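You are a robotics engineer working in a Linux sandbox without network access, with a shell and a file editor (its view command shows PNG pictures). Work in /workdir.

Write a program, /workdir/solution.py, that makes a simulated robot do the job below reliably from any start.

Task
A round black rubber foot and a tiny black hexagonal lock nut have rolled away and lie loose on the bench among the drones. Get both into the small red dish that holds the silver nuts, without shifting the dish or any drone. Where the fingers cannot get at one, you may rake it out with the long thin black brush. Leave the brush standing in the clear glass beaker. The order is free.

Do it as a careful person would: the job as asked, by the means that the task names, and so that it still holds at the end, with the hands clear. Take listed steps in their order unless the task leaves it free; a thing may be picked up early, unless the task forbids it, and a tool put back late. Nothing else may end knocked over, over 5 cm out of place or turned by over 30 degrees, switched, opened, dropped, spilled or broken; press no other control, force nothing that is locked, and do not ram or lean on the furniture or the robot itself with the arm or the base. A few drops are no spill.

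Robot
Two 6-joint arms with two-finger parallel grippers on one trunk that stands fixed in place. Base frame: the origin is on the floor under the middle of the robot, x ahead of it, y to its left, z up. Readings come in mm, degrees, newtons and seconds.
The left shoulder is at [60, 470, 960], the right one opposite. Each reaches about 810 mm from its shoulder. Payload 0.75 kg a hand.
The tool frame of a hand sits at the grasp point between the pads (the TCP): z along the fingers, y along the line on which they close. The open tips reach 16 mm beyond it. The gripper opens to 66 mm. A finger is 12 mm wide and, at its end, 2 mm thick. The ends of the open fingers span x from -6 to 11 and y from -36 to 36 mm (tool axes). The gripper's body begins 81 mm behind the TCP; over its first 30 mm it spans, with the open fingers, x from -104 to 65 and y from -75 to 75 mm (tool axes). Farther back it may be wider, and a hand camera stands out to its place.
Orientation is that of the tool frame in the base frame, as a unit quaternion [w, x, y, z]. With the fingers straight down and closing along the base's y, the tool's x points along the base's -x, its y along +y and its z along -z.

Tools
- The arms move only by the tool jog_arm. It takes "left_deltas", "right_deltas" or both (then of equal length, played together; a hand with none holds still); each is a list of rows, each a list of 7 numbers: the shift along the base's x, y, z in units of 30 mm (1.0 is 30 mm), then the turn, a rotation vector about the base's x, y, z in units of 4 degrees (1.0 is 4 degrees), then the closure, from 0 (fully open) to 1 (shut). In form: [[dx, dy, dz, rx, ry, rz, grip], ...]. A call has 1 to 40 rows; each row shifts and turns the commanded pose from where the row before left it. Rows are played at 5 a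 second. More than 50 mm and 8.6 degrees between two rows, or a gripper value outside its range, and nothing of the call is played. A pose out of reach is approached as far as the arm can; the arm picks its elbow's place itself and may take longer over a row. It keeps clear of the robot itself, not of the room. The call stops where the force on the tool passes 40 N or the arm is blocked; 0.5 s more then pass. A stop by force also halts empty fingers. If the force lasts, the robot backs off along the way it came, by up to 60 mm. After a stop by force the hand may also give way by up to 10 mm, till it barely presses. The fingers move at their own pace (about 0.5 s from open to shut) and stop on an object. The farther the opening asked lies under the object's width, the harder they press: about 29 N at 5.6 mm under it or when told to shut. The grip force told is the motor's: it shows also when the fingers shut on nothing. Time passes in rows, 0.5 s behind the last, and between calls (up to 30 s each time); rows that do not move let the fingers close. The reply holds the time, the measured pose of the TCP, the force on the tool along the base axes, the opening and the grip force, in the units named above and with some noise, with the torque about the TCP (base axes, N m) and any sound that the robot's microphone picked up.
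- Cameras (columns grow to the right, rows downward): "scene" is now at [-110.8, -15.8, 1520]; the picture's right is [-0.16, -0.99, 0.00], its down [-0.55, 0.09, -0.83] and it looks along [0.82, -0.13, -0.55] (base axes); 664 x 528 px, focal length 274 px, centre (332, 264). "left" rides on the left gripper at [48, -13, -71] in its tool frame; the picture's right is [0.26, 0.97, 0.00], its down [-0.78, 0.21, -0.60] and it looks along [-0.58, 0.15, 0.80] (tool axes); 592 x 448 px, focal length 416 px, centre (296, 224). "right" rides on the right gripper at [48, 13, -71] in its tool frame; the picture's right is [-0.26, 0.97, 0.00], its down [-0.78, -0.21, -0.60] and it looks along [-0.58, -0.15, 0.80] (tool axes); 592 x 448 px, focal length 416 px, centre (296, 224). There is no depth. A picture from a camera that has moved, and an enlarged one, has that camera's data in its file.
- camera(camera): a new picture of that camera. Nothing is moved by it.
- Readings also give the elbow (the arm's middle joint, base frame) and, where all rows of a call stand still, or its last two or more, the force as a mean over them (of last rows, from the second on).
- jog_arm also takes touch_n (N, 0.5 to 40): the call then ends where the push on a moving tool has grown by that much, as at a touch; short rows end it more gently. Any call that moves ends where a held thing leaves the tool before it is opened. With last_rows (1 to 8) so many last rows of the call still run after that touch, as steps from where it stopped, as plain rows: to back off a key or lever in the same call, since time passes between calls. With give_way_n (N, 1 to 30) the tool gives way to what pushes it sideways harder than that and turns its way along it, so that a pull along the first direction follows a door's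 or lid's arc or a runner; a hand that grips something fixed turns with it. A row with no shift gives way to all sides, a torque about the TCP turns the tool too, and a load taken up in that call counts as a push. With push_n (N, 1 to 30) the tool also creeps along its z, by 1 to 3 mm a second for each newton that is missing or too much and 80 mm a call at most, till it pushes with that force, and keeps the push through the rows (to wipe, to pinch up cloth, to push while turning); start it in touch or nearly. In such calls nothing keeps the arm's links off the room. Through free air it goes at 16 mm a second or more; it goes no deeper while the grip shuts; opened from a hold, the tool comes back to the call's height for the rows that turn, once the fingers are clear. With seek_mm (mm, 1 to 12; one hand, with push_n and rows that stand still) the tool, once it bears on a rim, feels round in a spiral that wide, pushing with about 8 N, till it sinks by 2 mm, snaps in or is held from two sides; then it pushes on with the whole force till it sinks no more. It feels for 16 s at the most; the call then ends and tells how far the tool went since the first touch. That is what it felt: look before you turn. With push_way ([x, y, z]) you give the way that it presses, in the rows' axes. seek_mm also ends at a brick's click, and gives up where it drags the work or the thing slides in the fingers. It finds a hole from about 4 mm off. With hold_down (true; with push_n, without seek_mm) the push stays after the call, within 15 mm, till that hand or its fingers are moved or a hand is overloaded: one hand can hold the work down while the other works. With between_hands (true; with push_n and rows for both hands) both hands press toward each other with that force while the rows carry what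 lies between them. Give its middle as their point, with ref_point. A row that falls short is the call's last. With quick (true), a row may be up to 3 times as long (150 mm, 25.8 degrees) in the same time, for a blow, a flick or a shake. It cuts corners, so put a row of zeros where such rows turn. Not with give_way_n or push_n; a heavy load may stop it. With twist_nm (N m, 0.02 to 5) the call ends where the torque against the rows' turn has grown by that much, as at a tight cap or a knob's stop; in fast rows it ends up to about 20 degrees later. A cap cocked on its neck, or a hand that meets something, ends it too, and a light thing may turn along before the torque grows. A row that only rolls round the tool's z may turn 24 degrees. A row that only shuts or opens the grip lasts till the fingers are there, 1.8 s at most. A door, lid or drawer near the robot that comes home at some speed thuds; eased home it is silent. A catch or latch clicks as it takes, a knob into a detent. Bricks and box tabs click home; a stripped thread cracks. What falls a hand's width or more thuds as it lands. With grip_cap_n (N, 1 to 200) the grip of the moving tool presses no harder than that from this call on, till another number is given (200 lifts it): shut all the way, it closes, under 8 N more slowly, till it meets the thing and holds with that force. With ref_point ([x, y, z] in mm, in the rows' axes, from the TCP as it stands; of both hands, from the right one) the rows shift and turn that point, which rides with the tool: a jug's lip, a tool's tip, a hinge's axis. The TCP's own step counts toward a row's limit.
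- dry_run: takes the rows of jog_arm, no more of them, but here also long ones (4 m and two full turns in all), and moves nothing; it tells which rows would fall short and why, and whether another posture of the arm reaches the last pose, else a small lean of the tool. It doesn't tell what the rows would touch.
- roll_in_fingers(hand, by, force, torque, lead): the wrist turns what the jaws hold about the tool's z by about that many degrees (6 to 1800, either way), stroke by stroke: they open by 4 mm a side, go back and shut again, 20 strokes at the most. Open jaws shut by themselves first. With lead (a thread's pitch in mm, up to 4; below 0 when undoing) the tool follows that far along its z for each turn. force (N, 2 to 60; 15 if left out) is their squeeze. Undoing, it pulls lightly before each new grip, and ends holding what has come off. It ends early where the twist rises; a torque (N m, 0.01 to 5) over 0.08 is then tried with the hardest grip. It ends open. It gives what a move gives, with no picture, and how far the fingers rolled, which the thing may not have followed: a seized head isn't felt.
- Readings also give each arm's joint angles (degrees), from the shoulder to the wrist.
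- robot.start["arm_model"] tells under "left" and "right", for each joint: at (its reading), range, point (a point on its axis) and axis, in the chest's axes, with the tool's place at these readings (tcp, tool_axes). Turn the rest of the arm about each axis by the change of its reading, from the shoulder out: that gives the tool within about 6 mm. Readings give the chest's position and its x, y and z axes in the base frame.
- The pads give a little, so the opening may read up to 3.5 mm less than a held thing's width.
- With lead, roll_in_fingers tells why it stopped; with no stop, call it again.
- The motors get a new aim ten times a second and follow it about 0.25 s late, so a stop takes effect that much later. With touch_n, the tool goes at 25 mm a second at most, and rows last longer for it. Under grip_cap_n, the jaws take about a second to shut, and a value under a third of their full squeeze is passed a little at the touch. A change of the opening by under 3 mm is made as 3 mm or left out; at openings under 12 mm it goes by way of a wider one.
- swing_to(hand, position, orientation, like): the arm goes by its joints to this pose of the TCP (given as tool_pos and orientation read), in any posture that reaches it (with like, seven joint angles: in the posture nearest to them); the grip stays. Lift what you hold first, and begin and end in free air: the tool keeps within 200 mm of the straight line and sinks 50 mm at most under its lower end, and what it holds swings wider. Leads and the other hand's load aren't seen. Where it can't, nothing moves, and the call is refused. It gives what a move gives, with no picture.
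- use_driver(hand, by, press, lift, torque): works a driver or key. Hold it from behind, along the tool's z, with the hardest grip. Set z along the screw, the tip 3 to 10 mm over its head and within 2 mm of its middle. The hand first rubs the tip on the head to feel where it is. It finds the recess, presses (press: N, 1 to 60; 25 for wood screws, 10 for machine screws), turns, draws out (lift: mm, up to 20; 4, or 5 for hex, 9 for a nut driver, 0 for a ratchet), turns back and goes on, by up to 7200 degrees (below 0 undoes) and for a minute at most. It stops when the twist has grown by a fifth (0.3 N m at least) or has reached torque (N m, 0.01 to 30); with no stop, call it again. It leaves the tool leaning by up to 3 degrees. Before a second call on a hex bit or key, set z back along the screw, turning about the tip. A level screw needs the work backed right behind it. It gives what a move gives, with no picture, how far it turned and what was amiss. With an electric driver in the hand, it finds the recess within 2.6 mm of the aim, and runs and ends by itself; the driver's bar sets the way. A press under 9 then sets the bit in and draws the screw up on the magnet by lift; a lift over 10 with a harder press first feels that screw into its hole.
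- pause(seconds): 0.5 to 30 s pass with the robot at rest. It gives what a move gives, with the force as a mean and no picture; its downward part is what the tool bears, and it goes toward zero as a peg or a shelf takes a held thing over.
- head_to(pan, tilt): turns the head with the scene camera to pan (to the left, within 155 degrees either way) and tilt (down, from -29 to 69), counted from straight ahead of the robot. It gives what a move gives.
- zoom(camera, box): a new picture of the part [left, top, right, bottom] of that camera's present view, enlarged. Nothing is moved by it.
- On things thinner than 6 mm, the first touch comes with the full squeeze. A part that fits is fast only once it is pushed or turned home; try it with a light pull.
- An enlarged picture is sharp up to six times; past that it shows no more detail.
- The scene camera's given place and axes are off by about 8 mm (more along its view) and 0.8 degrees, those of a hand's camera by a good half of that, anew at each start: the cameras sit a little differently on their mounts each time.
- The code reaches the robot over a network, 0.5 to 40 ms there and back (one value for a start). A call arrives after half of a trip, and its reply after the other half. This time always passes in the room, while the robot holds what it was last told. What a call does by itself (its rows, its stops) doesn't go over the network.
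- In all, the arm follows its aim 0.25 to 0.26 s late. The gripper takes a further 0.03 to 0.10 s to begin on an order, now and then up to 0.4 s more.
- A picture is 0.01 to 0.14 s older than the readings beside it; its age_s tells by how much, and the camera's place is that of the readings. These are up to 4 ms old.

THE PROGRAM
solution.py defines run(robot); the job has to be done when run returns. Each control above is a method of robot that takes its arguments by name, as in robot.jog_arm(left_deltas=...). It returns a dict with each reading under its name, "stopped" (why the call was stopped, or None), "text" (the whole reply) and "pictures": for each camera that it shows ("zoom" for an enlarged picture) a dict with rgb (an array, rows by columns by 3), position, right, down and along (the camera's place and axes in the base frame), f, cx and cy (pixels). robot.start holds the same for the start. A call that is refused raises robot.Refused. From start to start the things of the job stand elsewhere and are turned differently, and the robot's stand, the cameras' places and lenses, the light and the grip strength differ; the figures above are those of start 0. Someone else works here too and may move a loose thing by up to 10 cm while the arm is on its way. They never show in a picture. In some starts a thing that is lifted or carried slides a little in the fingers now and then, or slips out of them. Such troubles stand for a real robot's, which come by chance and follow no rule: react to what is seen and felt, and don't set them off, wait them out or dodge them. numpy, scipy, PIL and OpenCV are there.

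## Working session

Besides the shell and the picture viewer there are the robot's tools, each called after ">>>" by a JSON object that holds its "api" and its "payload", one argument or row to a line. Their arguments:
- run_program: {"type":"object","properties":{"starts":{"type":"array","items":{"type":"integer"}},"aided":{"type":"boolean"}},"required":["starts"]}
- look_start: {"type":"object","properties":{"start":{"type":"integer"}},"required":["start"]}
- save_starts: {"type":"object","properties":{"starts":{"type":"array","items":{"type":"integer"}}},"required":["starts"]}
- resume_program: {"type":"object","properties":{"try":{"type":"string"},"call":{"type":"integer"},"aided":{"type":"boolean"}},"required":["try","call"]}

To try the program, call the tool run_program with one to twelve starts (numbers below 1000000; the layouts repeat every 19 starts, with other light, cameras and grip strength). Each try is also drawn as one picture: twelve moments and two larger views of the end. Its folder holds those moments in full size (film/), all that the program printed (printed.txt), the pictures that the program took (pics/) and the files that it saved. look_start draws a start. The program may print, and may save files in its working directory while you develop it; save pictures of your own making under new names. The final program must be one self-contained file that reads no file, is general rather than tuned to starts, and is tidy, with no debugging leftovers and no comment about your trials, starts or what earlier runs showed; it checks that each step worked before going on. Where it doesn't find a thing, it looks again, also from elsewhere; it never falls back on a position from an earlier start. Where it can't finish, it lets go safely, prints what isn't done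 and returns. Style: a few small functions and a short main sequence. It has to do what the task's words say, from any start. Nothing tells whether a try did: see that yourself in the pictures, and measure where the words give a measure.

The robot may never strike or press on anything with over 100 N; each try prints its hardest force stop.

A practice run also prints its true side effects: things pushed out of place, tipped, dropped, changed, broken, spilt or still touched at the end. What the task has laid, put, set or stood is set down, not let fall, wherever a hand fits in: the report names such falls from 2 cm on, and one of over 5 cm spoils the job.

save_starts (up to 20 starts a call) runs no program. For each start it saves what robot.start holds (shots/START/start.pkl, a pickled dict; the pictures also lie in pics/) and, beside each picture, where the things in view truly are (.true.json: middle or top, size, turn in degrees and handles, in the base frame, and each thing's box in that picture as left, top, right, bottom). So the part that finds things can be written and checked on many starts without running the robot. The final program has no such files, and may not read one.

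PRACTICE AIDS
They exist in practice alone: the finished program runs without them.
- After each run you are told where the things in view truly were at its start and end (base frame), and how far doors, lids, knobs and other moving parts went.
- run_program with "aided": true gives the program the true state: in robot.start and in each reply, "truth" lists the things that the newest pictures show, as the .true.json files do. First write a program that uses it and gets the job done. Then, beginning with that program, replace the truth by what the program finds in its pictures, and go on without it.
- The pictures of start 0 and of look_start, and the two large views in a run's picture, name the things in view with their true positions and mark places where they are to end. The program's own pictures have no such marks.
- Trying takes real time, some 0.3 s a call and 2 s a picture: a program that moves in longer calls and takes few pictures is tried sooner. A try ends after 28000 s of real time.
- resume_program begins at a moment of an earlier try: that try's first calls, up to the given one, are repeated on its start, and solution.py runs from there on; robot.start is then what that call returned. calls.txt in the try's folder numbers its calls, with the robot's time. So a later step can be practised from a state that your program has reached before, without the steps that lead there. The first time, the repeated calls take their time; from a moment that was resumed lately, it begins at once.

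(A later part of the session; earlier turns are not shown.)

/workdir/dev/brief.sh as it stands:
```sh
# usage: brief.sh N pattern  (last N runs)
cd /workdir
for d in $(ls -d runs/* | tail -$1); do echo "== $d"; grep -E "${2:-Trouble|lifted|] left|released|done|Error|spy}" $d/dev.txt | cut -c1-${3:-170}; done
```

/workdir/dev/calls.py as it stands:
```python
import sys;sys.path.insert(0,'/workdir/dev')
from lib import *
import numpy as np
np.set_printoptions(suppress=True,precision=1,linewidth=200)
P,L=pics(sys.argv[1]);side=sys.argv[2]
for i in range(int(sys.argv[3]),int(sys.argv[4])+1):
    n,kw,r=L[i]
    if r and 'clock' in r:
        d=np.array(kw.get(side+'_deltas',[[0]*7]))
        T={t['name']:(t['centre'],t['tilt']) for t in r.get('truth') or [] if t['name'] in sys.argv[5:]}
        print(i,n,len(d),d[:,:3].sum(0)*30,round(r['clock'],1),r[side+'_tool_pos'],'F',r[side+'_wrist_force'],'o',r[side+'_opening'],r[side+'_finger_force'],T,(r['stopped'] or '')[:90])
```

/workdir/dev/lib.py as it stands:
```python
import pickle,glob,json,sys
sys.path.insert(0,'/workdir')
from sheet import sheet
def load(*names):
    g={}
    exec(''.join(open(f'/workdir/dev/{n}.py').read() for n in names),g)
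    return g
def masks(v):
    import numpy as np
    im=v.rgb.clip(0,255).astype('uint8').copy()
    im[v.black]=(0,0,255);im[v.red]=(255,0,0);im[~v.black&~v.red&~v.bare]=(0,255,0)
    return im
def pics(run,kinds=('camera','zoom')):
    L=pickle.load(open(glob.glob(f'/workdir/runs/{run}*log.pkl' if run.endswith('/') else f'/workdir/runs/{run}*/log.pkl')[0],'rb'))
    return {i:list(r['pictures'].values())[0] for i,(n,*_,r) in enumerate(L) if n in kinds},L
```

>>> {"api": "run_program", "payload": {
  "starts": [70,63,94,92,99,53,54,58],
  "aided": true
}}

```text
start 70: the program ran to its end; ended at 200 s after 161 calls; force stops 0; side effects: none; picture: runs/042_start70/film.png
truly, at the start (base frame, mm): rubber foot middle [326.0, -104.0, 911.0], turned 49.0 degrees; nut dish middle [460.0, 38.0, 911.0], turned -8.0 degrees; flux brush middle [347.0, 152.0, 906.0], turned -90.0 degrees; lab beaker middle [512.0, 404.0, 947.0], turned -37.0 degrees; cargo drone tracking ball middle [362.0, -509.0, 1109.0], turned 178.0 degrees; cargo drone tracking ball middle [361.0, -493.0, 1076.0], turned 178.0 degrees; screw-on propeller middle [323.0, -425.0, 1000.0], turned -90.0 degrees; cargo drone motor middle [329.0, -436.0, 987.0], turned to -0.0 degrees (shut 0.0, open 360.0); propeller nut middle [362.0, -418.0, 938.0], turned -90.0 degrees; cargo drone middle [439.0, -578.0, 1000.0], turned 178.0 degrees; long-range drone motor middle [362.0, -418.0, 920.0], turned to 0.0 degrees (shut 0.0, open 360.0); screw-on propeller middle [535.0, -432.0, 1000.0], turned -90.0 degrees; screw-on propeller middle [310.0, -720.0, 1000.0], turned -90.0 degrees; cargo drone motor middle [541.0, -443.0, 987.0], turned to -0.0 degrees (shut 0.0, open 360.0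); cargo drone tracking ball middle [567.0, -536.0, 1000.0], turned 178.0 degrees; propeller nut middle [552.0, -436.0, 938.0], turned -90.0 degrees
truly, at the end (base frame, mm): rubber foot middle [445.0, 35.0, 913.0], turned 12.0 degrees; nut dish middle [460.0, 38.0, 911.0], turned -7.0 degrees; lock nut middle [475.0, 49.0, 906.0], turned -9.0 degrees; flux brush middle [518.0, 378.0, 973.0], turned 122.0 degrees; lab beaker middle [512.0, 404.0, 947.0], turned -37.0 degrees; cargo drone tracking ball middle [362.0, -509.0, 1109.0], turned 178.0 degrees; cargo drone tracking ball middle [361.0, -493.0, 1076.0], turned 178.0 degrees; screw-on propeller middle [323.0, -425.0, 1000.0], turned -90.0 degrees; cargo drone motor middle [329.0, -436.0, 987.0], turned to -0.0 degrees (shut 0.0, open 360.0); propeller nut middle [362.0, -418.0, 938.0], turned -90.0 degrees; long-range drone motor middle [362.0, -418.0, 920.0], turned to 0.0 degrees (shut 0.0, open 360.0); cargo drone middle [439.0, -578.0, 1000.0], turned 178.0 degrees; screw-on propeller middle [535.0, -432.0, 1000.0], turned -90.0 degrees; screw-on propeller middle [310.0, -720.0, 1000.0], turned -90.0 degrees; cargo drone motor middle [541.0, -443.0, 987.0], turned to -0.0 degrees (shut 0.0, open 360.0); cargo drone tracking ball middle [567.0, -536.0, 1000.0], turned 178.0 degrees
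truly, parts that move: cargo drone motor turns from 0 (shut) to 360 (open) degrees: -0 at the start, -0 to -0 on the way, -0 at the end; long-range drone motor turns from 0 (shut) to 360 (open) degrees: 0 at the start, 0 to 0 on the way, 0 at the end; cargo drone motor turns from 0 (shut) to 360 (open) degrees: -0 at the start, -0 to -0 on the way, -0 at the end; long-range drone motor turns from 0 (shut) to 360 (open) degrees: 0 at the start, 0 to 0 on the way, 0 at the end; long-range drone motor turns from 0 (shut) to 360 (open) degrees: 0 at the start, 0 to 0 on the way, 0 at the end; long-range drone motor turns from 0 (shut) to 360 (open) degrees: 0 at the start, 0 to 0 on the way, 0 at the end; cargo drone motor turns from 0 (shut) to 360 (open) degrees: -0 at the start, -0 to -0 on the way, -0 at the end; training drone motor turns from 0 (shut) to 360 (open) degrees: -0 at the start, -0 to -0 on the way, -0 at the end

start 63: the program ran to its end; ended at 191 s after 149 calls; force stops 0; side effects: none; picture: runs/042_start63/film.png
truly, at the start (base frame, mm): rubber foot middle [481.0, -56.0, 911.0], turned 44.0 degrees; nut dish middle [436.0, 61.0, 911.0], turned 11.0 degrees; flux brush middle [347.0, 102.0, 906.0], turned -90.0 degrees; lab beaker middle [517.0, 209.0, 947.0], turned 94.0 degrees; cargo drone tracking ball middle [362.0, -559.0, 1109.0], turned 178.0 degrees; cargo drone tracking ball middle [361.0, -543.0, 1076.0], turned 178.0 degrees; screw-on propeller middle [323.0, -475.0, 1000.0], turned -90.0 degrees; cargo drone motor middle [329.0, -486.0, 987.0], turned to -0.0 degrees (shut 0.0, open 360.0); propeller nut middle [362.0, -468.0, 938.0], turned -90.0 degrees; long-range drone motor middle [362.0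, -468.0, 920.0], turned to 0.0 degrees (shut 0.0, open 360.0); cargo drone middle [439.0, -628.0, 1000.0], turned 178.0 degrees; screw-on propeller middle [535.0, -482.0, 1000.0], turned -90.0 degrees; cargo drone motor middle [541.0, -493.0, 987.0], turned to -0.0 degrees (shut 0.0, open 360.0); spare nut middle [411.0, 72.0, 906.0], turned 26.0 degrees; long-range drone middle [485.0, -355.0, 945.0], turned -94.0 degrees; spare nut middle [434.0, 78.0, 906.0], turned 60.0 degrees
truly, at the end (base frame, mm): rubber foot middle [428.0, 57.0, 913.0], turned 48.0 degrees; nut dish middle [436.0, 61.0, 911.0], turned 11.0 degrees; lock nut middle [448.0, 68.0, 906.0], turned 44.0 degrees; flux brush middle [516.0, 189.0, 977.0], turned 118.0 degrees; lab beaker middle [517.0, 209.0, 947.0], turned 94.0 degrees; cargo drone tracking ball middle [362.0, -559.0, 1109.0], turned 178.0 degrees; cargo drone tracking ball middle [361.0, -543.0, 1076.0], turned 178.0 degrees; screw-on propeller middle [323.0, -475.0, 1000.0], turned -90.0 degrees; cargo drone motor middle [329.0, -486.0, 987.0], turned to -0.0 degrees (shut 0.0, open 360.0); long-range drone motor middle [362.0, -468.0, 920.0], turned to 0.0 degrees (shut 0.0, open 360.0); cargo drone middle [439.0, -628.0, 1000.0], turned 178.0 degrees; screw-on propeller middle [535.0, -482.0, 1000.0], turned -90.0 degrees; cargo drone motor middle [541.0, -493.0, 987.0], turned to -0.0 degrees (shut 0.0, open 360.0); propeller nut middle [391.0, -225.0, 938.0], turned -90.0 degrees; long-range drone middle [485.0, -355.0, 945.0], turned -94.0 degrees; long-range drone motor middle [391.0, -225.0, 920.0], turned to 0.0 degrees (shut 0.0, open 360.0)
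truly, parts that move: cargo drone motor turns from 0 (shut) to 360 (open) degrees: -0 at the start, -0 to -0 on the way, -0 at the end; long-range drone motor turns from 0 (shut) to 360 (open) degrees: 0 at the start, 0 to 0 on the way, 0 at the end; cargo drone motor turns from 0 (shut) to 360 (open) degrees: -0 at the start, -0 to -0 on the way, -0 at the end; long-range drone motor turns from 0 (shut) to 360 (open) degrees: 0 at the start, 0 to 0 on the way, 0 at the end; long-range drone motor turns from 0 (shut) to 360 (open) degrees: 0 at the start, 0 to 0 on the way, 0 at the end; cargo drone motor turns from 0 (shut) to 360 (open) degrees: -0 at the start, -0 to -0 on the way, -0 at the end; long-range drone motor turns from 0 (shut) to 360 (open) degrees: 0 at the start, 0 to 0 on the way, 0 at the end; long-range drone motor turns from 0 (shut) to 360 (open) degrees: 0 at the start, 0 to 0 on the way, 0 at the end

start 94: the program ran to its end; ended at 205 s after 168 calls; force stops 0; side effects: none; picture: runs/042_start94/film.png
truly, at the start (base frame, mm): rubber foot middle [363.0, -22.0, 911.0], turned 38.0 degrees; nut dish middle [390.0, 81.0, 911.0], turned -89.0 degrees; flux brush middle [297.0, 202.0, 906.0], turned -90.0 degrees; lab beaker middle [418.0, 295.0, 947.0], turned -112.0 degrees; cargo drone tracking ball middle [312.0, -459.0, 1109.0], turned 178.0 degrees; cargo drone tracking ball middle [311.0, -443.0, 1076.0], turned 178.0 degrees; screw-on propeller middle [273.0, -375.0, 1000.0], turned -90.0 degrees; cargo drone motor middle [279.0, -386.0, 987.0], turned to -0.0 degrees (shut 0.0, open 360.0); cargo drone middle [389.0, -528.0, 1000.0], turned 178.0 degrees; screw-on propeller middle [260.0, -670.0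, 1000.0], turned -90.0 degrees; screw-on propeller middle [485.0, -382.0, 1000.0], turned -90.0 degrees; long-range drone motor middle [312.0, -368.0, 920.0], turned to 0.0 degrees (shut 0.0, open 360.0); cargo drone motor middle [270.0, -663.0, 987.0], turned to -0.0 degrees (shut 0.0, open 360.0); cargo drone motor middle [491.0, -393.0, 987.0], turned to -0.0 degrees (shut 0.0, open 360.0); cargo drone tracking ball middle [517.0, -486.0, 1000.0], turned 178.0 degrees; spare nut middle [373.0, 109.0, 906.0], turned -70.0 degrees
truly, at the end (base frame, mm): rubber foot middle [387.0, 95.0, 913.0], turned 62.0 degrees; nut dish middle [390.0, 81.0, 911.0], turned -89.0 degrees; lock nut middle [395.0, 71.0, 906.0], turned 174.0 degrees; flux brush middle [435.0, 278.0, 971.0], turned 144.0 degrees; lab beaker middle [418.0, 295.0, 947.0], turned -112.0 degrees; cargo drone tracking ball middle [312.0, -459.0, 1109.0], turned 178.0 degrees; cargo drone tracking ball middle [311.0, -443.0, 1076.0], turned 178.0 degrees; screw-on propeller middle [273.0, -375.0, 1000.0], turned -90.0 degrees; cargo drone motor middle [279.0, -386.0, 987.0], turned to -0.0 degrees (shut 0.0, open 360.0); cargo drone middle [389.0, -528.0, 1000.0], turned 178.0 degrees; propeller nut middle [312.0, -368.0, 938.0], turned -90.0 degrees; long-range drone motor middle [312.0, -368.0, 920.0], turned to 0.0 degrees (shut 0.0, open 360.0); screw-on propeller middle [260.0, -670.0, 1000.0], turned -90.0 degrees; screw-on propeller middle [485.0, -382.0, 1000.0], turned -90.0 degrees; cargo drone motor middle [270.0, -663.0, 987.0], turned to -0.0 degrees (shut 0.0, open 360.0); cargo drone motor middle [491.0, -393.0, 987.0], turned to -0.0 degrees (shut 0.0, open 360.0)
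truly, parts that move: cargo drone motor turns from 0 (shut) to 360 (open) degrees: -0 at the start, -0 to -0 on the way, -0 at the end; long-range drone motor turns from 0 (shut) to 360 (open) degrees: 0 at the start, 0 to 0 on the way, 0 at the end; cargo drone motor turns from 0 (shut) to 360 (open) degrees: -0 at the start, -0 to -0 on the way, -0 at the end; cargo drone motor turns from 0 (shut) to 360 (open) degrees: -0 at the start, -0 to -0 on the way, -0 at the end; long-range drone motor turns from 0 (shut) to 360 (open) degrees: 0 at the start, 0 to 0 on the way, 0 at the end; long-range drone motor turns from 0 (shut) to 360 (open) degrees: 0 at the start, 0 to 0 on the way, 0 at the end; long-range drone motor turns from 0 (shut) to 360 (open) degrees: 0 at the start, 0 to 0 on the way, 0 at the end; cargo drone motor turns from 0 (shut) to 360 (open) degrees: -0 at the start, -0 to -0 on the way, -0 at the end

start 92: the program ran to its end; ended at 200 s after 157 calls; force stops 0; side effects: none; picture: runs/042_start92/film.png
truly, at the start (base frame, mm): rubber foot middle [404.0, 45.0, 911.0], turned 117.0 degrees; nut dish middle [480.0, -20.0, 911.0], turned -90.0 degrees; lock nut middle [360.0, -213.0, 904.0], turned -70.0 degrees; flux brush middle [347.0, 152.0, 906.0], turned -90.0 degrees; lab beaker middle [419.0, 135.0, 947.0], turned 99.0 degrees; propeller nut middle [391.0, -175.0, 938.0], turned -90.0 degrees; long-range drone motor middle [391.0, -175.0, 920.0], turned to 0.0 degrees (shut 0.0, open 360.0); spare nut middle [468.0, -41.0, 906.0], turned -84.0 degrees; spare nut middle [494.0, -44.0, 906.0], turned -55.0 degrees; spare nut middle [497.0, -21.0, 906.0], turned -41.0 degrees; screw-on propeller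 middle [323.0, -425.0, 1000.0], turned -90.0 degrees; long-range drone middle [485.0, -305.0, 945.0], turned -94.0 degrees; cargo drone motor middle [329.0, -436.0, 987.0], turned to -0.0 degrees (shut 0.0, open 360.0); propeller middle [532.0, -141.0, 904.0], turned 157.0 degrees; propeller nut middle [362.0, -418.0, 938.0], turned -90.0 degrees; propeller nut middle [590.0, -186.0, 938.0], turned -90.0 degrees
truly, at the end (base frame, mm): rubber foot middle [477.0, -3.0, 913.0], turned 109.0 degrees; nut dish middle [480.0, -20.0, 911.0], turned -90.0 degrees; lock nut middle [486.0, -22.0, 906.0], turned 121.0 degrees; flux brush middle [426.0, 113.0, 971.0], turned 111.0 degrees; lab beaker middle [421.0, 135.0, 947.0], turned 97.0 degrees; cargo drone tracking ball middle [362.0, -509.0, 1109.0], turned 178.0 degrees; cargo drone tracking ball middle [361.0, -493.0, 1076.0], turned 178.0 degrees; screw-on propeller middle [323.0, -425.0, 1000.0], turned -90.0 degrees; cargo drone motor middle [329.0, -436.0, 987.0], turned to -0.0 degrees (shut 0.0, open 360.0); propeller nut middle [362.0, -418.0, 938.0], turned -90.0 degrees; long-range drone motor middle [362.0, -418.0, 920.0], turned to 0.0 degrees (shut 0.0, open 360.0); cargo drone middle [439.0, -578.0, 1000.0], turned 178.0 degrees; screw-on propeller middle [535.0, -432.0, 1000.0], turned -90.0 degrees; screw-on propeller middle [310.0, -720.0, 1000.0], turned -90.0 degrees; cargo drone motor middle [541.0, -443.0, 987.0], turned to -0.0 degrees (shut 0.0, open 360.0); cargo drone motor middle [320.0, -713.0, 987.0], turned to -0.0 degrees (shut 0.0, open 360.0)
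truly, parts that move: long-range drone motor turns from 0 (shut) to 360 (open) degrees: 0 at the start, 0 to 0 on the way, 0 at the end; cargo drone motor turns from 0 (shut) to 360 (open) degrees: -0 at the start, -0 to -0 on the way, -0 at the end; cargo drone motor turns from 0 (shut) to 360 (open) degrees: -0 at the start, -0 to -0 on the way, -0 at the end; cargo drone motor turns from 0 (shut) to 360 (open) degrees: -0 at the start, -0 to -0 on the way, -0 at the end; long-range drone motor turns from 0 (shut) to 360 (open) degrees: 0 at the start, 0 to 0 on the way, 0 at the end; long-range drone motor turns from 0 (shut) to 360 (open) degrees: 0 at the start, 0 to 0 on the way, 0 at the end; long-range drone motor turns from 0 (shut) to 360 (open) degrees: 0 at the start, 0 to 0 on the way, 0 at the end; training drone motor turns from 0 (shut) to 360 (open) degrees: -0 at the start, -0 to -0 on the way, -0 at the end

start 99: the program ran to its end; ended at 399 s after 335 calls; force stops 0; side effects: none; picture: runs/042_start99/film.png
truly, at the start (base frame, mm): rubber foot middle [360.0, -198.0, 911.0], turned -88.0 degrees; nut dish middle [449.0, -89.0, 911.0], turned -87.0 degrees; lock nut middle [360.0, -313.0, 904.0], turned -70.0 degrees; flux brush middle [347.0, 52.0, 906.0], turned -90.0 degrees; lab beaker middle [544.0, 247.0, 947.0], turned 72.0 degrees; propeller nut middle [391.0, -275.0, 938.0], turned -90.0 degrees; long-range drone motor middle [391.0, -275.0, 920.0], turned to 0.0 degrees (shut 0.0, open 360.0); spare nut middle [438.0, -111.0, 906.0], turned -80.0 degrees; spare nut middle [464.0, -112.0, 906.0], turned -51.0 degrees; spare nut middle [466.0, -89.0, 906.0], turned -38.0 degrees; propeller middle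 [532.0, -241.0, 904.0], turned 157.0 degrees; long-range drone middle [485.0, -405.0, 945.0], turned -94.0 degrees; propeller nut middle [590.0, -286.0, 938.0], turned -90.0 degrees; calibration key middle [605.0, 563.0, 945.0], slid to -0.0 (shut 0.0, open 2.0); screw-on propeller middle [323.0, -525.0, 1000.0], turned -90.0 degrees; long-range drone motor middle [590.0, -286.0, 920.0], turned to 0.0 degrees (shut 0.0, open 360.0)
truly, at the end (base frame, mm): rubber foot middle [448.0, -80.0, 913.0], turned -120.0 degrees; nut dish middle [449.0, -89.0, 911.0], turned -87.0 degrees; flux brush middle [546.0, 225.0, 971.0], turned 88.0 degrees; lab beaker middle [544.0, 247.0, 947.0], turned 71.0 degrees; cargo drone tracking ball middle [362.0, -609.0, 1109.0], turned 178.0 degrees; cargo drone tracking ball middle [361.0, -593.0, 1076.0], turned 178.0 degrees; screw-on propeller middle [323.0, -525.0, 1000.0], turned -90.0 degrees; cargo drone motor middle [329.0, -536.0, 987.0], turned to -0.0 degrees (shut 0.0, open 360.0); propeller nut middle [362.0, -518.0, 938.0], turned -90.0 degrees; long-range drone motor middle [362.0, -518.0, 920.0], turned to 0.0 degrees (shut 0.0, open 360.0); propeller nut middle [391.0, -275.0, 938.0], turned -90.0 degrees; long-range drone motor middle [391.0, -275.0, 920.0], turned to 0.0 degrees (shut 0.0, open 360.0); screw-on propeller middle [535.0, -532.0, 1000.0], turned -90.0 degrees; long-range drone middle [485.0, -405.0, 945.0], turned -94.0 degrees; cargo drone motor middle [541.0, -543.0, 987.0], turned to -0.0 degrees (shut 0.0, open 360.0); cargo drone middle [439.0, -678.0, 1000.0], turned 178.0 degrees
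truly, parts that move: long-range drone motor turns from 0 (shut) to 360 (open) degrees: 0 at the start, 0 to 0 on the way, 0 at the end; calibration key slides from 0 (shut) to 2 (open) mm: -0 at the start, -0 to -0 on the way, -0 at the end; long-range drone motor turns from 0 (shut) to 360 (open) degrees: 0 at the start, 0 to 0 on the way, 0 at the end; cargo drone motor turns from 0 (shut) to 360 (open) degrees: -0 at the start, -0 to -0 on the way, -0 at the end; cargo drone motor turns from 0 (shut) to 360 (open) degrees: -0 at the start, -0 to -0 on the way, -0 at the end; long-range drone motor turns from 0 (shut) to 360 (open) degrees: 0 at the start, 0 to 0 on the way, 0 at the end; cargo drone motor turns from 0 (shut) to 360 (open) degrees: -0 at the start, -0 to -0 on the way, -0 at the end; long-range drone motor turns from 0 (shut) to 360 (open) degrees: 0 at the start, 0 to 0 on the way, 0 at the end

start 53: the program ran to its end; ended at 195 s after 154 calls; force stops 0; side effects: none; picture: runs/042_start53/film.png
truly, at the start (base frame, mm): rubber foot middle [372.0, -36.0, 911.0], turned 43.0 degrees; nut dish middle [480.0, -70.0, 911.0], turned -90.0 degrees; lock nut middle [360.0, -263.0, 904.0], turned -70.0 degrees; flux brush middle [347.0, 102.0, 906.0], turned -90.0 degrees; lab beaker middle [556.0, 158.0, 947.0], turned 157.0 degrees; propeller nut middle [391.0, -225.0, 938.0], turned -90.0 degrees; long-range drone motor middle [391.0, -225.0, 920.0], turned to 0.0 degrees (shut 0.0, open 360.0); spare nut middle [468.0, -91.0, 906.0], turned -84.0 degrees; spare nut middle [494.0, -94.0, 906.0], turned -55.0 degrees; spare nut middle [497.0, -71.0, 906.0], turned -41.0 degrees; screw-on propeller middle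 [323.0, -475.0, 1000.0], turned -90.0 degrees; long-range drone middle [484.0, -355.0, 945.0], turned -94.0 degrees; cargo drone motor middle [329.0, -486.0, 987.0], turned to -0.0 degrees (shut 0.0, open 360.0); propeller middle [531.0, -191.0, 904.0], turned 157.0 degrees; calibration key middle [605.0, 613.0, 945.0], slid to -0.0 (shut 0.0, open 2.0); scout drone motor middle [695.0, 409.0, 1059.0], turned to -0.0 degrees (shut 0.0, open 360.0)
truly, at the end (base frame, mm): rubber foot middle [477.0, -54.0, 913.0], turned 27.0 degrees; nut dish middle [480.0, -70.0, 911.0], turned -90.0 degrees; lock nut middle [489.0, -78.0, 906.0], turned 35.0 degrees; flux brush middle [553.0, 140.0, 978.0], turned 118.0 degrees; lab beaker middle [556.0, 158.0, 947.0], turned 157.0 degrees; cargo drone tracking ball middle [361.0, -559.0, 1109.0], turned 178.0 degrees; cargo drone tracking ball middle [361.0, -543.0, 1076.0], turned 178.0 degrees; screw-on propeller middle [323.0, -475.0, 1000.0], turned -90.0 degrees; cargo drone motor middle [329.0, -486.0, 987.0], turned to -0.0 degrees (shut 0.0, open 360.0); propeller nut middle [361.0, -468.0, 938.0], turned -90.0 degrees; long-range drone motor middle [361.0, -468.0, 920.0], turned to 0.0 degrees (shut 0.0, open 360.0); cargo drone middle [439.0, -628.0, 1000.0], turned 178.0 degrees; screw-on propeller middle [535.0, -482.0, 1000.0], turned -90.0 degrees; cargo drone motor middle [541.0, -493.0, 987.0], turned to -0.0 degrees (shut 0.0, open 360.0); propeller nut middle [391.0, -225.0, 938.0], turned -90.0 degrees; long-range drone middle [484.0, -355.0, 945.0], turned -94.0 degrees
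truly, parts that move: long-range drone motor turns from 0 (shut) to 360 (open) degrees: 0 at the start, 0 to 0 on the way, 0 at the end; cargo drone motor turns from 0 (shut) to 360 (open) degrees: -0 at the start, -0 to -0 on the way, -0 at the end; calibration key slides from 0 (shut) to 2 (open) mm: -0 at the start, -0 to -0 on the way, -0 at the end; scout drone motor turns from 0 (shut) to 360 (open) degrees: -0 at the start, -0 to -0 on the way, -0 at the end; cargo drone motor turns from 0 (shut) to 360 (open) degrees: -0 at the start, -0 to -0 on the way, -0 at the end; long-range drone motor turns from 0 (shut) to 360 (open) degrees: 0 at the start, 0 to 0 on the way, 0 at the end; cargo drone motor turns from 0 (shut) to 360 (open) degrees: -0 at the start, -0 to -0 on the way, -0 at the end; long-range drone motor turns from 0 (shut) to 360 (open) degrees: 0 at the start, 0 to 0 on the way, 0 at the end

start 54: the program ran to its end; ended at 178 s after 139 calls; force stops 0; side effects: none; picture: runs/042_start54/film.png
truly, at the start (base frame, mm): rubber foot middle [404.0, 45.0, 911.0], turned 117.0 degrees; nut dish middle [480.0, -20.0, 911.0], turned -90.0 degrees; flux brush middle [347.0, 152.0, 906.0], turned -90.0 degrees; lab beaker middle [419.0, 135.0, 947.0], turned 99.0 degrees; cargo drone tracking ball middle [362.0, -509.0, 1109.0], turned 178.0 degrees; cargo drone tracking ball middle [361.0, -493.0, 1076.0], turned 178.0 degrees; screw-on propeller middle [323.0, -425.0, 1000.0], turned -90.0 degrees; cargo drone motor middle [329.0, -436.0, 987.0], turned to -0.0 degrees (shut 0.0, open 360.0); propeller nut middle [362.0, -418.0, 938.0], turned -90.0 degrees; cargo drone middle [439.0, -578.0, 1000.0], turned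 178.0 degrees; long-range drone motor middle [362.0, -418.0, 920.0], turned to 0.0 degrees (shut 0.0, open 360.0); screw-on propeller middle [310.0, -720.0, 1000.0], turned -90.0 degrees; screw-on propeller middle [535.0, -432.0, 1000.0], turned -90.0 degrees; cargo drone motor middle [320.0, -713.0, 987.0], turned to -0.0 degrees (shut 0.0, open 360.0); cargo drone motor middle [541.0, -443.0, 987.0], turned to -0.0 degrees (shut 0.0, open 360.0); cargo drone tracking ball middle [567.0, -536.0, 1000.0], turned 178.0 degrees
truly, at the end (base frame, mm): rubber foot middle [480.0, -7.0, 913.0], turned 107.0 degrees; nut dish middle [480.0, -20.0, 911.0], turned -90.0 degrees; lock nut middle [484.0, -30.0, 906.0], turned -63.0 degrees; flux brush middle [425.0, 113.0, 970.0], turned 109.0 degrees; lab beaker middle [420.0, 135.0, 947.0], turned 98.0 degrees; cargo drone tracking ball middle [362.0, -509.0, 1109.0], turned 178.0 degrees; cargo drone tracking ball middle [361.0, -493.0, 1076.0], turned 178.0 degrees; screw-on propeller middle [323.0, -425.0, 1000.0], turned -90.0 degrees; cargo drone motor middle [329.0, -436.0, 987.0], turned to -0.0 degrees (shut 0.0, open 360.0); propeller nut middle [362.0, -418.0, 938.0], turned -90.0 degrees; long-range drone motor middle [362.0, -418.0, 920.0], turned to 0.0 degrees (shut 0.0, open 360.0); cargo drone middle [439.0, -578.0, 1000.0], turned 178.0 degrees; screw-on propeller middle [535.0, -432.0, 1000.0], turned -90.0 degrees; screw-on propeller middle [310.0, -720.0, 1000.0], turned -90.0 degrees; cargo drone motor middle [541.0, -443.0, 987.0], turned to -0.0 degrees (shut 0.0, open 360.0); cargo drone motor middle [320.0, -713.0, 987.0], turned to -0.0 degrees (shut 0.0, open 360.0)
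truly, parts that move: cargo drone motor turns from 0 (shut) to 360 (open) degrees: -0 at the start, -0 to -0 on the way, -0 at the end; long-range drone motor turns from 0 (shut) to 360 (open) degrees: 0 at the start, 0 to 0 on the way, 0 at the end; cargo drone motor turns from 0 (shut) to 360 (open) degrees: -0 at the start, -0 to -0 on the way, -0 at the end; cargo drone motor turns from 0 (shut) to 360 (open) degrees: -0 at the start, -0 to -0 on the way, -0 at the end; long-range drone motor turns from 0 (shut) to 360 (open) degrees: 0 at the start, 0 to 0 on the way, 0 at the end; long-range drone motor turns from 0 (shut) to 360 (open) degrees: 0 at the start, 0 to 0 on the way, 0 at the end; long-range drone motor turns from 0 (shut) to 360 (open) degrees: 0 at the start, 0 to 0 on the way, 0 at the end; cargo drone motor turns from 0 (shut) to 360 (open) degrees: -0 at the start, -0 to -0 on the way, -0 at the end

start 58: the program ran to its end; ended at 196 s after 162 calls; force stops 0; side effects: none; picture: runs/042_start58/film.png
truly, at the start (base frame, mm): rubber foot middle [453.0, -201.0, 911.0], turned 180.0 degrees; nut dish middle [494.0, -38.0, 911.0], turned -73.0 degrees; flux brush middle [397.0, 52.0, 906.0], turned -90.0 degrees; lab beaker middle [624.0, 220.0, 947.0], turned 159.0 degrees; propeller nut middle [441.0, -275.0, 938.0], turned -90.0 degrees; long-range drone motor middle [441.0, -275.0, 920.0], turned to 0.0 degrees (shut 0.0, open 360.0); spare nut middle [476.0, -42.0, 906.0], turned -50.0 degrees; spare nut middle [470.0, -16.0, 906.0], turned -54.0 degrees; spare nut middle [488.0, -62.0, 906.0], turned -67.0 degrees; spare nut middle [514.0, -57.0, 906.0], turned -38.0 degrees; spare nut middle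 [510.0, -34.0, 906.0], turned -24.0 degrees; spare nut middle [502.0, -12.0, 906.0], turned -58.0 degrees; calibration key middle [655.0, 563.0, 945.0], slid to -0.0 (shut 0.0, open 2.0)
truly, at the end (base frame, mm): rubber foot middle [489.0, -21.0, 913.0], turned 176.0 degrees; nut dish middle [494.0, -38.0, 911.0], turned -73.0 degrees; lock nut middle [498.0, -45.0, 906.0], turned -72.0 degrees; flux brush middle [627.0, 196.0, 984.0], turned 125.0 degrees; lab beaker middle [624.0, 220.0, 947.0], turned 159.0 degrees; cargo drone tracking ball middle [411.0, -609.0, 1109.0], turned 178.0 degrees; cargo drone tracking ball middle [411.0, -593.0, 1076.0], turned 178.0 degrees; screw-on propeller middle [373.0, -525.0, 1000.0], turned -90.0 degrees; cargo drone motor middle [379.0, -536.0, 987.0], turned to -0.0 degrees (shut 0.0, open 360.0); propeller nut middle [411.0, -518.0, 938.0], turned -90.0 degrees; long-range drone motor middle [411.0, -518.0, 920.0], turned to 0.0 degrees (shut 0.0, open 360.0); propeller nut middle [441.0, -275.0, 938.0], turned -90.0 degrees; long-range drone motor middle [441.0, -275.0, 920.0], turned to 0.0 degrees (shut 0.0, open 360.0); long-range drone middle [534.0, -405.0, 945.0], turned -94.0 degrees; screw-on propeller middle [585.0, -532.0, 1000.0], turned -90.0 degrees; cargo drone middle [489.0, -678.0, 1000.0], turned 178.0 degrees
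truly, parts that move: long-range drone motor turns from 0 (shut) to 360 (open) degrees: 0 at the start, 0 to 0 on the way, 0 at the end; calibration key slides from 0 (shut) to 2 (open) mm: -0 at the start, -0 to -0 on the way, -0 at the end; cargo drone motor turns from 0 (shut) to 360 (open) degrees: -0 at the start, -0 to -0 on the way, -0 at the end; long-range drone motor turns from 0 (shut) to 360 (open) degrees: 0 at the start, 0 to 0 on the way, 0 at the end; long-range drone motor turns from 0 (shut) to 360 (open) degrees: 0 at the start, 0 to 0 on the way, 0 at the end; cargo drone motor turns from 0 (shut) to 360 (open) degrees: -0 at the start, -0 to -0 on the way, -0 at the end; cargo drone motor turns from 0 (shut) to 360 (open) degrees: -0 at the start, -0 to -0 on the way, -0 at the end; long-range drone motor turns from 0 (shut) to 360 (open) degrees: 0 at the start, 0 to 0 on the way, 0 at the end
```

```bash
cd /workdir; sh dev/brief.sh 8 "Trouble|grasped lock|letting go (lock|rubber)|done|Error|spy" 130; cat runs/042_start99/dev.txt | grep -vE "mount|bench (left|right)" | cut -c1-200 | sed -n '1,75p'
```

```text
== runs/042_start53
[32 37] grasped lock nut 10.0 10.1
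[41 52] grasped lock nut 10.8 6.8
[51 68] letting go lock nut 9.0 ('err', ([1., 1.]), 'z', 914.0, 'tilt', 8, 'dish', [480.0, -70.0])
[95 120] letting go rubber foot 21.0 ('err', ([2., 2.]), 'z', 904.0, 'tilt', 6, 'dish', [480.0, -70.0])
All done.
== runs/042_start54
[32 38] grasped lock nut 9.0 13.9
[41 52] letting go lock nut 9.0 ('err', ([-3.,  3.]), 'z', 909.0, 'tilt', 19, 'dish', [480.0, -20.0])
[83 105] letting go rubber foot 21.2 ('err', ([ 0., -0.]), 'z', 905.0, 'tilt', 0, 'dish', [480.0, -20.0])
All done.
== runs/042_start58
Trouble: the lock nut is no longer before the fingers
[45 52] grasped lock nut 8.9 16.3
[54 64] letting go lock nut 8.9 ('err', ([5.7, 5.6]), 'z', 911.0, 'tilt', 22, 'dish', [494.0, -38.0])
[100 118] letting go rubber foot 20.7 ('err', ([ 3. , -1.2]), 'z', 903.0, 'tilt', 4, 'dish', [494.0, -38.0])
All done.
== runs/042_start63
[34 39] grasped lock nut 9.9 11.0
[43 52] grasped lock nut 9.7 15.1
[52 67] letting go lock nut 8.3 ('err', ([-3.8, -2.6]), 'z', 907.0, 'tilt', 34, 'dish', [436.0, 61.0])
[94 119] letting go rubber foot 21.1 ('err', ([ 2.4, -1.4]), 'z', 902.0, 'tilt', 0, 'dish', [436.0, 61.0])
All done.
== runs/042_start70
Trouble: the lock nut is no longer before the fingers
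[51 60] grasped lock nut 9.2 11.3
[60 74] letting go lock nut 8.8 ('err', ([3.2, 0.6]), 'z', 909.0, 'tilt', 31, 'dish', [460.0, 38.0])
[102 127] letting go rubber foot 21.4 ('err', ([3.4, 4.8]), 'z', 905.0, 'tilt', 5, 'dish', [460.0, 38.0])
All done.
== runs/042_start92
[33 41] grasped lock nut 10.0 11.1
[47 59] grasped lock nut 10.2 11.1
[57 74] letting go lock nut 10.1 ('err', ([0., 0.]), 'z', 908.0, 'tilt', 22, 'dish', [480.0, -20.0])
[101 128] letting go rubber foot 21.7 ('err', ([1., 1.]), 'z', 904.0, 'tilt', 1, 'dish', [480.0, -20.0])
All done.
== runs/042_start94
[35 40] grasped lock nut 9.9 9.3
[44 52] grasped lock nut 9.0 15.2
[53 66] letting go lock nut 9.0 ('err', ([-3. ,  1.3]), 'z', 910.0, 'tilt', 29, 'dish', [390.0, 81.0])
[97 119] letting go rubber foot 21.6 ('err', ([0.1, 0.8]), 'z', 903.0, 'tilt', 3, 'dish', [390.0, 81.0])
Trouble: the brush is no longer before the fingers
All done.
== runs/042_start99
[33 38] grasped lock nut 10.3 9.7
[42 49] grasped lock nut 8.7 16.6
Trouble: stopped in row 5 (right hand): the held thing left the tool; the commanded pose is now the measured one
[44 55] letting go lock nut 0.0 ('err', ([-176.6,  168.2]), 'z', 896.0, 'tilt', 98, 'dish', [449.0, -89.0])
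Trouble: the lock nut or its goal is nowhere in sight
Trouble: the lock nut or its goal is nowhere in sight
Trouble: the rubber foot is no longer before the fingers
[202 238] letting go rubber foot 21.7 ('err', ([-0. ,  0.5]), 'z', 905.0, 'tilt', 0, 'dish', [449.0, -89.0])
Trouble: the lock nut is not where it was seen
Trouble: the lock nut or its goal is nowhere in sight
Trouble: the lock nut is not where it was seen
Not done: lock nut
[10 7] contents s(-1,-18) s(-24,-15) s(-21,11) s(28,16) s(2,18) s(22,-17)
[10 7] bench scene beaker [551. 251. 995.] dish (([454.3, -91.5]), 330) sights [[[365.0, -319.0], [698.0, 281.0]], [[367.0, -202.0]], [[342.0, 99.0]]] placed []
[10 7] plan lock nut 16.8 right tilt 0 swing -70 elbow 115
[13 13] locate lock nut [-4.1  7.1  0. ] ('true', [360.0, -313.0, 904.0], 0, ([ 1.2,  1.2, -4. ]))
[13 13] track [-0.1 -0.1  0. ] 88
[15 16] track [-1.1 -0.1  0. ] 80
[25 27] touch 900.2 [-0.2, -1.1, 11.8] 
[26 27] track [ 0.  -0.6  0. ] 74
[31 33] track [-0.3  0.1  0. ] 74
[31 33] centred 900.2 [ 0.4 -0.9 -0. ]
[33 38] grasped lock nut 10.3 9.7
[34 39] twist -25 14.3
[35 39] track [-0.2  0.1  0. ] 74
[40 45] track [-1.1  1.7  0. ] 72
[40 45] centred 900.2 [-1.2 -0.6  0.7]
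[42 49] grasped lock nut 8.7 16.6
[43 51] lifted lock nut 8.7 base [ 4.5 -0.  16. ] shift [-6.8  8.3  0.2]
[43 51] spot [-13.  -3.   0.] -10.6 right tilt 5 swing 15 elbow 61
Trouble: stopped in row 5 (right hand): the held thing left the tool; the commanded pose is now the measured one
[44 55] letting go lock nut 0.0 ('err', ([-176.6,  168.2]), 'z', 896.0, 'tilt', 98, 'dish', [449.0, -89.0])
[53 61] contents s(-1,-18) s(-21,11) s(28,16) s(22,-16) s(1,18) s(-25,-15)
[53 61] bench scene beaker [551. 251. 995.] dish (([454.2, -91.4]), 328) sights [[], [[367.0, -202.0]], [[342.0, 99.0]]] placed []
[56 65] contents s(-24,-14) s(-21,12) s(1,18) s(-1,-17) s(22,-15) s(28,16)
[59 68] contents r(-25,-34) l(-6,-36) l(-27,-17) s(-1,-17) s(22,-16) s(2,18) s(-21,12) s(28,16)
[62 72] contents s(0,-18) s(2,18) s(22,-16) s(-23,-15) s(-20,11) s(29,16)
[71 83] contents s(2,18) s(0,-17) s(22,-16) s(-21,12) s(28,16) s(-24,-14)
[82 99] contents s(-3,-19) s(20,-18) s(-22,11) s(27,16) s(1,18) s(-26,-16)
Trouble: the lock nut or its goal is nowhere in sight
[103 123] contents s(-1,-18) s(-21,11) s(28,16) s(1,18) s(22,-17) s(-25,-15)
[103 123] bench scene beaker [551. 251. 995.] dish (([454.2, -91.5]), 330) sights [[], [[367.0, -202.0]], [[343.0, 101.0]]] placed []
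[106 127] contents s(-21,12) s(-1,-17) s(22,-15) s(-24,-13) s(28,16) s(1,18)
[109 130] contents r(-26,-33) l(-7,-36) l(-27,-16) l(0,-36) s(-1,-18) s(22,-16) s(-21,11) s(28,15) s(1,18)
[112 133] contents s(2,18) s(0,-17) s(22,-16) s(-20,11) s(29,16) s(-24,-14)
[121 143] contents s(-1,-17) s(-24,-14) s(-21,12) s(22,-16) s(1,18) s(28,16)
[124 146] contents r(26,-31) r(35,-6) r(0,-3) s(-21,12) s(29,12) s(-24,-14) s(2,18) s(41,11) s(19,6) s(7,-27)
[131 156] contents s(21,-17) s(-25,-15) s(-2,-19) s(-22,11) s(28,16) s(1,18)
[134 159] contents s(20,-18) s(-22,11) s(27,16) s(-3,-19) s(-25,-15) s(1,18)
Trouble: the lock nut or its goal is nowhere in sight
[155 183] contents s(-1,-18) s(-21,11) s(-24,-15) s(28,16) s(1,18) s(22,-16)
[155 183] bench scene beaker [551. 251. 995.] dish (([454.2, -91.4]), 330) sights [[[698.0, 281.0]], [[367.0, -202.0]], [[342.0, 99.0]]] placed []
[155 183] plan rubber foot 1.7 right tilt 5 swing 0 elbow 104
[158 188] locate rubber foot [-4.5  6.9  0. ] ('true', [360.0, -198.0, 911.0], 0, ([  2.1,   2.5, -11. ]))
[158 188] track [-0. -0.  0.] 94
Trouble: the rubber foot is no longer before the fingers
[168 197] contents s(-1,-18) s(-24,-15) s(-21,11) s(28,16) s(22,-16) s(1,17)
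[168 197] bench scene beaker [551. 251. 995.] dish (([454.2, -91.4]), 326) sights [[[699.0, 281.0]], [[333.0, -254.0]], [[343.0, 101.0]]] placed []
[168 197] plan rubber foot 2.8 right tilt 5 swing -20 elbow 117
[171 202] locate rubber foot [-3.6  7.6  0. ] ('true', [327.0, -249.0, 911.0], 0, ([  2.7,   2.1, -11. ]))
[171 202] track [ 0. -0.  0.] 95
[173 205] track [-1.4 -0.5  0. ] 94
[184 217] touch 900.5 [-1.6, -2.8, 11.3] 
[185 217] track [-0.5 -0.2  0. ] 90
[190 222] track [-0.1 -0.1  0. ] 92
[190 222] centred 900.5 [ 1.1 -1.5 -0.5]
[192 227] grasped rubber foot 21.7 25.3
[193 228] lifted rubber foot 21.7 base [ 3.  -0.  22.1] shift [-5.8  6.7  0.5]
[193 228] spot [ 9. -1.  0.] -6.2 right tilt 5 swing -40 elbow 59
[195 231] dish [-0.7 -2.1  1. ] twist [ 0.6  0.6 -1.2] seen 232 ('true', [449.0, -89.0, 911.0], 0, ([-1.3,  2.1, -9.5]))
[197 232] dish [-1.4 -0.5 -1.5] twist [ 0.6  1.3 -1.1] seen 227 ('true', [449.0, -89.0, 911.0], 0, ([ -1.8,   1.6, -10.6]))
[202 238] letting go rubber foot 21.7 ('err', ([-0. ,  0.5]), 'z', 905.0, 'tilt', 0, 'dish', [449.0, -89.0])
[204 242] left rubber foot ('err', ([0. , 1.5]), 'z', 902.0, 'tilt', 0, 'dish', [449.0, -89.0])
[212 248] contents r(8,-4) s(-21,11) s(28,16) s(2,18) s(-25,-15) s(22,-17)
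[212 248] bench scene beaker [551. 251. 995.] dish (([454.2, -91.5]), 328) sights [[], [], [[342.0, 99.0]]] placed ['r']
[212 248] plan brush 1.0 left tilt 30 swing -38 elbow 106 inward -44
[215 253] locate brush [1.9 3.9 0. ] ('true', [347.0, 52.0, 906.0], 90, ([-2.9, 51.2, -6. ]))
[215 253] track [0. 0. 0.] -4.1
[217 256] track [-5.5 -0.3  0. ] -2.6
[229 269] touch 897.3 [-1.7, 4.0, 8.1] 
[233 274] centred 897.3 [-0.5 -0.7 -0.4]
[234 275] grasped brush 6.1 25.9
[235 278] lifted brush 6.1 base [23.9 -0.   6.3] shift [-3.4  0.7 -2.7]
[238 287] end [ 500.3  222.4 1022.9] expected [ 495.5  230.2 1020.2] ('brush-beaker', ([-52., -24., 156.]), [1019.0, 1186.0], 'tilt', 96, 'beaker', [544.0, 247.0, 947.0], 0)
[240 288] end [ 491.8  230.7 1019.9] expected [ 494.2  230.5 1022.9] ('brush-beaker', ([-59., -16., 152.]), [1016.0, 1182.0], 'tilt', 96, 'beaker', [544.0, 247.0, 947.0], 0)
[251 301] touch 1005.1 [-5.3, 1.0, 2.0] ('brush-beaker', ([ 8.,  7., 40.]), [904.0, 1070.0], 'tilt', 96, 'beaker', [544.0, 247.0, 947.0], 0)
[252 303] letting go brush 6.1 ('brush-beaker', ([18., -6., 40.]), [904.0, 1070.0], 'tilt', 95, 'beaker', [544.0, 247.0, 947.0], 0)
```

```bash
cd /workdir; python dev/calls.py 042_start99/ right 39 47 'lock nut' | cut -c1-230; cat runs/042_start99/dev.txt | grep -vE "mount|contents" | cut -c1-200 | sed -n '19,42p'; python - <<'EOF'
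import pickle
L=pickle.load(open('/workdir/runs/042_start99/log.pkl','rb'))
last=None
for i,(n,k,r) in enumerate(L):
    for t in r.get('truth') or []:
        if t['name']=='lock nut' and (t['centre']!=last or n in('camera','zoom')): print(i,n,k.get('camera'),t['centre'],t['tilt'],t.get('box'));last=t['centre']
EOF
```

```text
39 jog_arm 2 [ 0.   0.  -4.7] 45.4 [360.6, -314.3, 916.7] F [2.1, 0.6, 7.2] o 24.3 0.1 {'lock nut': ([360.0, -313.0, 904.0], 0)} 
41 jog_arm 2 [0. 0. 0.] 48.4 [360.9, -314.4, 916.2] F [0.0, -1.0, 6.7] o 9.1 7.0 {'lock nut': ([360.0, -313.0, 904.0], 2)} 
42 jog_arm 2 [0. 0. 0.] 49.3 [361.0, -314.4, 916.2] F [0.1, 0.5, 7.0] o 8.7 16.6 {'lock nut': ([360.0, -313.0, 904.0], 2)} 
43 jog_arm 6 [ 1.7  1.4 76.7] 51.0 [360.6, -315.1, 977.8] F [0.9, -0.8, -9.6] o 8.7 16.6 {'lock nut': ([359.0, -313.0, 966.0], 2)} 
44 jog_arm 27 [ 71.2 191.5  13.6] 54.6 [372.6, -283.1, 982.1] F [2.7, 1.5, 2.2] o 0.0 20.1 {'lock nut': ([294.0, -287.0, 903.0], 98)} stopped in row 5 (right hand): the held thing left the tool; the commanded pose is now the
45 jog_arm 2 [0. 0. 0.] 55.7 [372.6, -283.1, 982.0] F [2.8, 1.1, 2.0] o 12.2 0.1 {'lock nut': ([294.0, -287.0, 903.0], 98)} 
46 jog_arm 5 [-2.7  0.  99.5] 57.2 [374.6, -281.7, 1070.5] F [-0.5, -1.1, -9.5] o 12.2 0.1 {'lock nut': ([294.0, -287.0, 903.0], 98)} 
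47 jog_arm 13 [-119.  -152.5  157.2] 60.4 [258.6, -433.3, 1237.7] F [1.9, 2.0, -7.7] o 65.7 0.1 {'lock nut': ([294.0, -287.0, 903.0], 98)} 
[44 55] letting go lock nut 0.0 ('err', ([-176.6,  168.2]), 'z', 896.0, 'tilt', 98, 'dish', [449.0, -89.0])
[53 61] bench scene beaker [551. 251. 995.] dish (([454.2, -91.4]), 328) sights [[], [[367.0, -202.0]], [[342.0, 99.0]]] placed []
[56 65] bench right beaker [551. 251. 995.] dish (([454.2, -91.4]), 328) sights [[], [[367.0, -202.0]], [[342.0, 99.0]]] placed []
[59 68] bench right beaker [551. 251. 995.] dish (([454.2, -91.4]), 328) sights [[], [[367.0, -202.0]], [[342.0, 99.0], [343.0, 106.0]]] placed []
[62 72] bench right beaker [551. 251. 995.] dish (([454.2, -91.4]), 328) sights [[], [[367.0, -202.0], [363.0, -195.0]], [[342.0, 99.0], [343.0, 106.0]]] placed []
[64 75] bench right beaker [551. 251. 995.] dish (([454.2, -91.4]), 328) sights [[], [[367.0, -202.0], [363.0, -195.0], [366.0, -194.0]], [[342.0, 99.0], [343.0, 106.0]]] placed []
[66 78] bench right beaker [551. 251. 995.] dish (([454.2, -91.4]), 328) sights [[], [[367.0, -202.0], [363.0, -195.0], [366.0, -194.0], [364.0, -194.0]], [[342.0, 99.0], [343.0, 106.0]]] placed []
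[68 80] bench right beaker [551. 251. 995.] dish (([454.2, -91.4]), 328) sights [[], [[367.0, -202.0], [363.0, -195.0], [366.0, -194.0], [364.0, -194.0]], [[342.0, 99.0], [343.0, 106.0]]] placed []
[71 83] bench right beaker [551. 251. 995.] dish (([454.2, -91.4]), 328) sights [[], [[367.0, -202.0], [363.0, -195.0], [366.0, -194.0], [364.0, -194.0]], [[342.0, 99.0], [343.0, 106.0]]] placed []
[73 86] bench right beaker [551. 251. 995.] dish (([454.2, -91.4]), 328) sights [[], [[367.0, -202.0], [363.0, -195.0], [366.0, -194.0], [364.0, -194.0]], [[342.0, 99.0], [343.0, 106.0]]] placed []
[75 89] bench right beaker [551. 251. 995.] dish (([454.2, -91.4]), 328) sights [[], [[367.0, -202.0], [363.0, -195.0], [366.0, -194.0], [364.0, -194.0]], [[342.0, 99.0], [343.0, 106.0]]] placed []
[79 97] bench left beaker [551. 251. 995.] dish (([454.2, -91.4]), 328) sights [[], [[367.0, -202.0], [363.0, -195.0], [366.0, -194.0], [364.0, -194.0]], [[342.0, 99.0], [343.0, 106.0], [351.0, 100.0]
[82 99] bench left beaker [551. 251. 995.] dish (([454.2, -91.4]), 328) sights [[], [[367.0, -202.0], [363.0, -195.0], [366.0, -194.0], [364.0, -194.0]], [[342.0, 99.0], [343.0, 106.0], [351.0, 100.0]
[84 103] bench left beaker [551. 251. 995.] dish (([454.2, -91.4]), 328) sights [[], [[367.0, -202.0], [363.0, -195.0], [366.0, -194.0], [364.0, -194.0]], [[342.0, 99.0], [343.0, 106.0], [351.0, 100.0
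[86 106] bench left beaker [551. 251. 995.] dish (([454.2, -91.4]), 328) sights [[], [[367.0, -202.0], [363.0, -195.0], [366.0, -194.0], [364.0, -194.0]], [[342.0, 99.0], [343.0, 106.0], [351.0, 100.0
[88 108] bench left beaker [551. 251. 995.] dish (([454.2, -91.4]), 328) sights [[], [[367.0, -202.0], [363.0, -195.0], [366.0, -194.0], [364.0, -194.0]], [[342.0, 99.0], [343.0, 106.0], [351.0, 100.0
[90 111] bench left beaker [551. 251. 995.] dish (([454.2, -91.4]), 328) sights [[], [[367.0, -202.0], [363.0, -195.0], [366.0, -194.0], [364.0, -194.0]], [[342.0, 99.0], [343.0, 106.0], [351.0, 100.0
[92 113] bench left beaker [551. 251. 995.] dish (([454.2, -91.4]), 328) sights [[], [[367.0, -202.0], [363.0, -195.0], [366.0, -194.0], [364.0, -194.0]], [[342.0, 99.0], [343.0, 106.0], [351.0, 100.0
[94 116] bench left beaker [551. 251. 995.] dish (([454.2, -91.4]), 328) sights [[], [[367.0, -202.0], [363.0, -195.0], [366.0, -194.0], [364.0, -194.0]], [[342.0, 99.0], [343.0, 106.0], [351.0, 100.0
[96 119] bench left beaker [551. 251. 995.] dish (([454.2, -91.4]), 328) sights [[], [[367.0, -202.0], [363.0, -195.0], [366.0, -194.0], [364.0, -194.0]], [[342.0, 99.0], [343.0, 106.0], [351.0, 100.0
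Trouble: the lock nut or its goal is nowhere in sight
[103 123] bench scene beaker [551. 251. 995.] dish (([454.2, -91.5]), 330) sights [[], [[367.0, -202.0]], [[343.0, 101.0]]] placed []
[106 127] bench right beaker [551. 251. 995.] dish (([454.2, -91.5]), 330) sights [[], [[367.0, -202.0]], [[343.0, 101.0]]] placed []
[109 130] bench right beaker [551. 251. 995.] dish (([454.2, -91.5]), 330) sights [[], [[367.0, -202.0]], [[343.0, 101.0], [344.0, 106.0]]] placed []
0 start None [360.0, -313.0, 904.0] 0 None
6 camera scene [360.0, -313.0, 904.0] 0 None
7 zoom scene [360.0, -313.0, 904.0] 0 None
8 zoom scene [360.0, -313.0, 904.0] 0 None
9 zoom scene [360.0, -313.0, 904.0] 0 None
10 zoom scene [360.0, -313.0, 904.0] 0 None
13 camera right [360.0, -313.0, 904.0] 0 None
15 camera right [360.0, -313.0, 904.0] 0 None
26 camera right [360.0, -313.0, 904.0] 0 None
31 camera right [360.0, -313.0, 904.0] 0 None
35 camera right [360.0, -313.0, 904.0] 0 None
40 camera right [360.0, -313.0, 904.0] 0 None
43 jog_arm None [359.0, -313.0, 966.0] 2 None
44 jog_arm None [294.0, -287.0, 903.0] 98 None
49 camera scene [294.0, -287.0, 903.0] 98 None
50 zoom scene [294.0, -287.0, 903.0] 98 None
51 zoom scene [294.0, -287.0, 903.0] 98 None
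52 zoom scene [294.0, -287.0, 903.0] 98 None
53 zoom scene [294.0, -287.0, 903.0] 98 None
64 camera right [294.0, -287.0, 903.0] 98 None
102 zoom scene [294.0, -287.0, 903.0] 98 None
114 camera right [294.0, -287.0, 903.0] 98 None
154 zoom scene [294.0, -287.0, 903.0] 98 None
167 zoom scene [294.0, -287.0, 903.0] 98 None
171 camera right [294.0, -287.0, 903.0] 98 None
173 camera right [294.0, -287.0, 903.0] 98 None
185 camera right [294.0, -287.0, 903.0] 98 None
190 camera right [294.0, -287.0, 903.0] 98 None
211 zoom scene [294.0, -287.0, 903.0] 98 None
215 camera left [294.0, -287.0, 903.0] 98 None
217 camera left [294.0, -287.0, 903.0] 98 None
238 zoom scene [294.0, -287.0, 903.0] 98 None
240 zoom scene [294.0, -287.0, 903.0] 98 None
258 camera scene [294.0, -287.0, 903.0] 98 None
259 zoom scene [294.0, -287.0, 903.0] 98 None
260 zoom scene [294.0, -287.0, 903.0] 98 None
261 zoom scene [294.0, -287.0, 903.0] 98 None
262 zoom scene [294.0, -287.0, 903.0] 98 None
272 zoom scene [294.0, -287.0, 903.0] 98 None
284 camera right [294.0, -287.0, 903.0] 98 None
323 zoom scene [294.0, -287.0, 903.0] 98 None
334 zoom scene [294.0, -287.0, 903.0] 98 None
```

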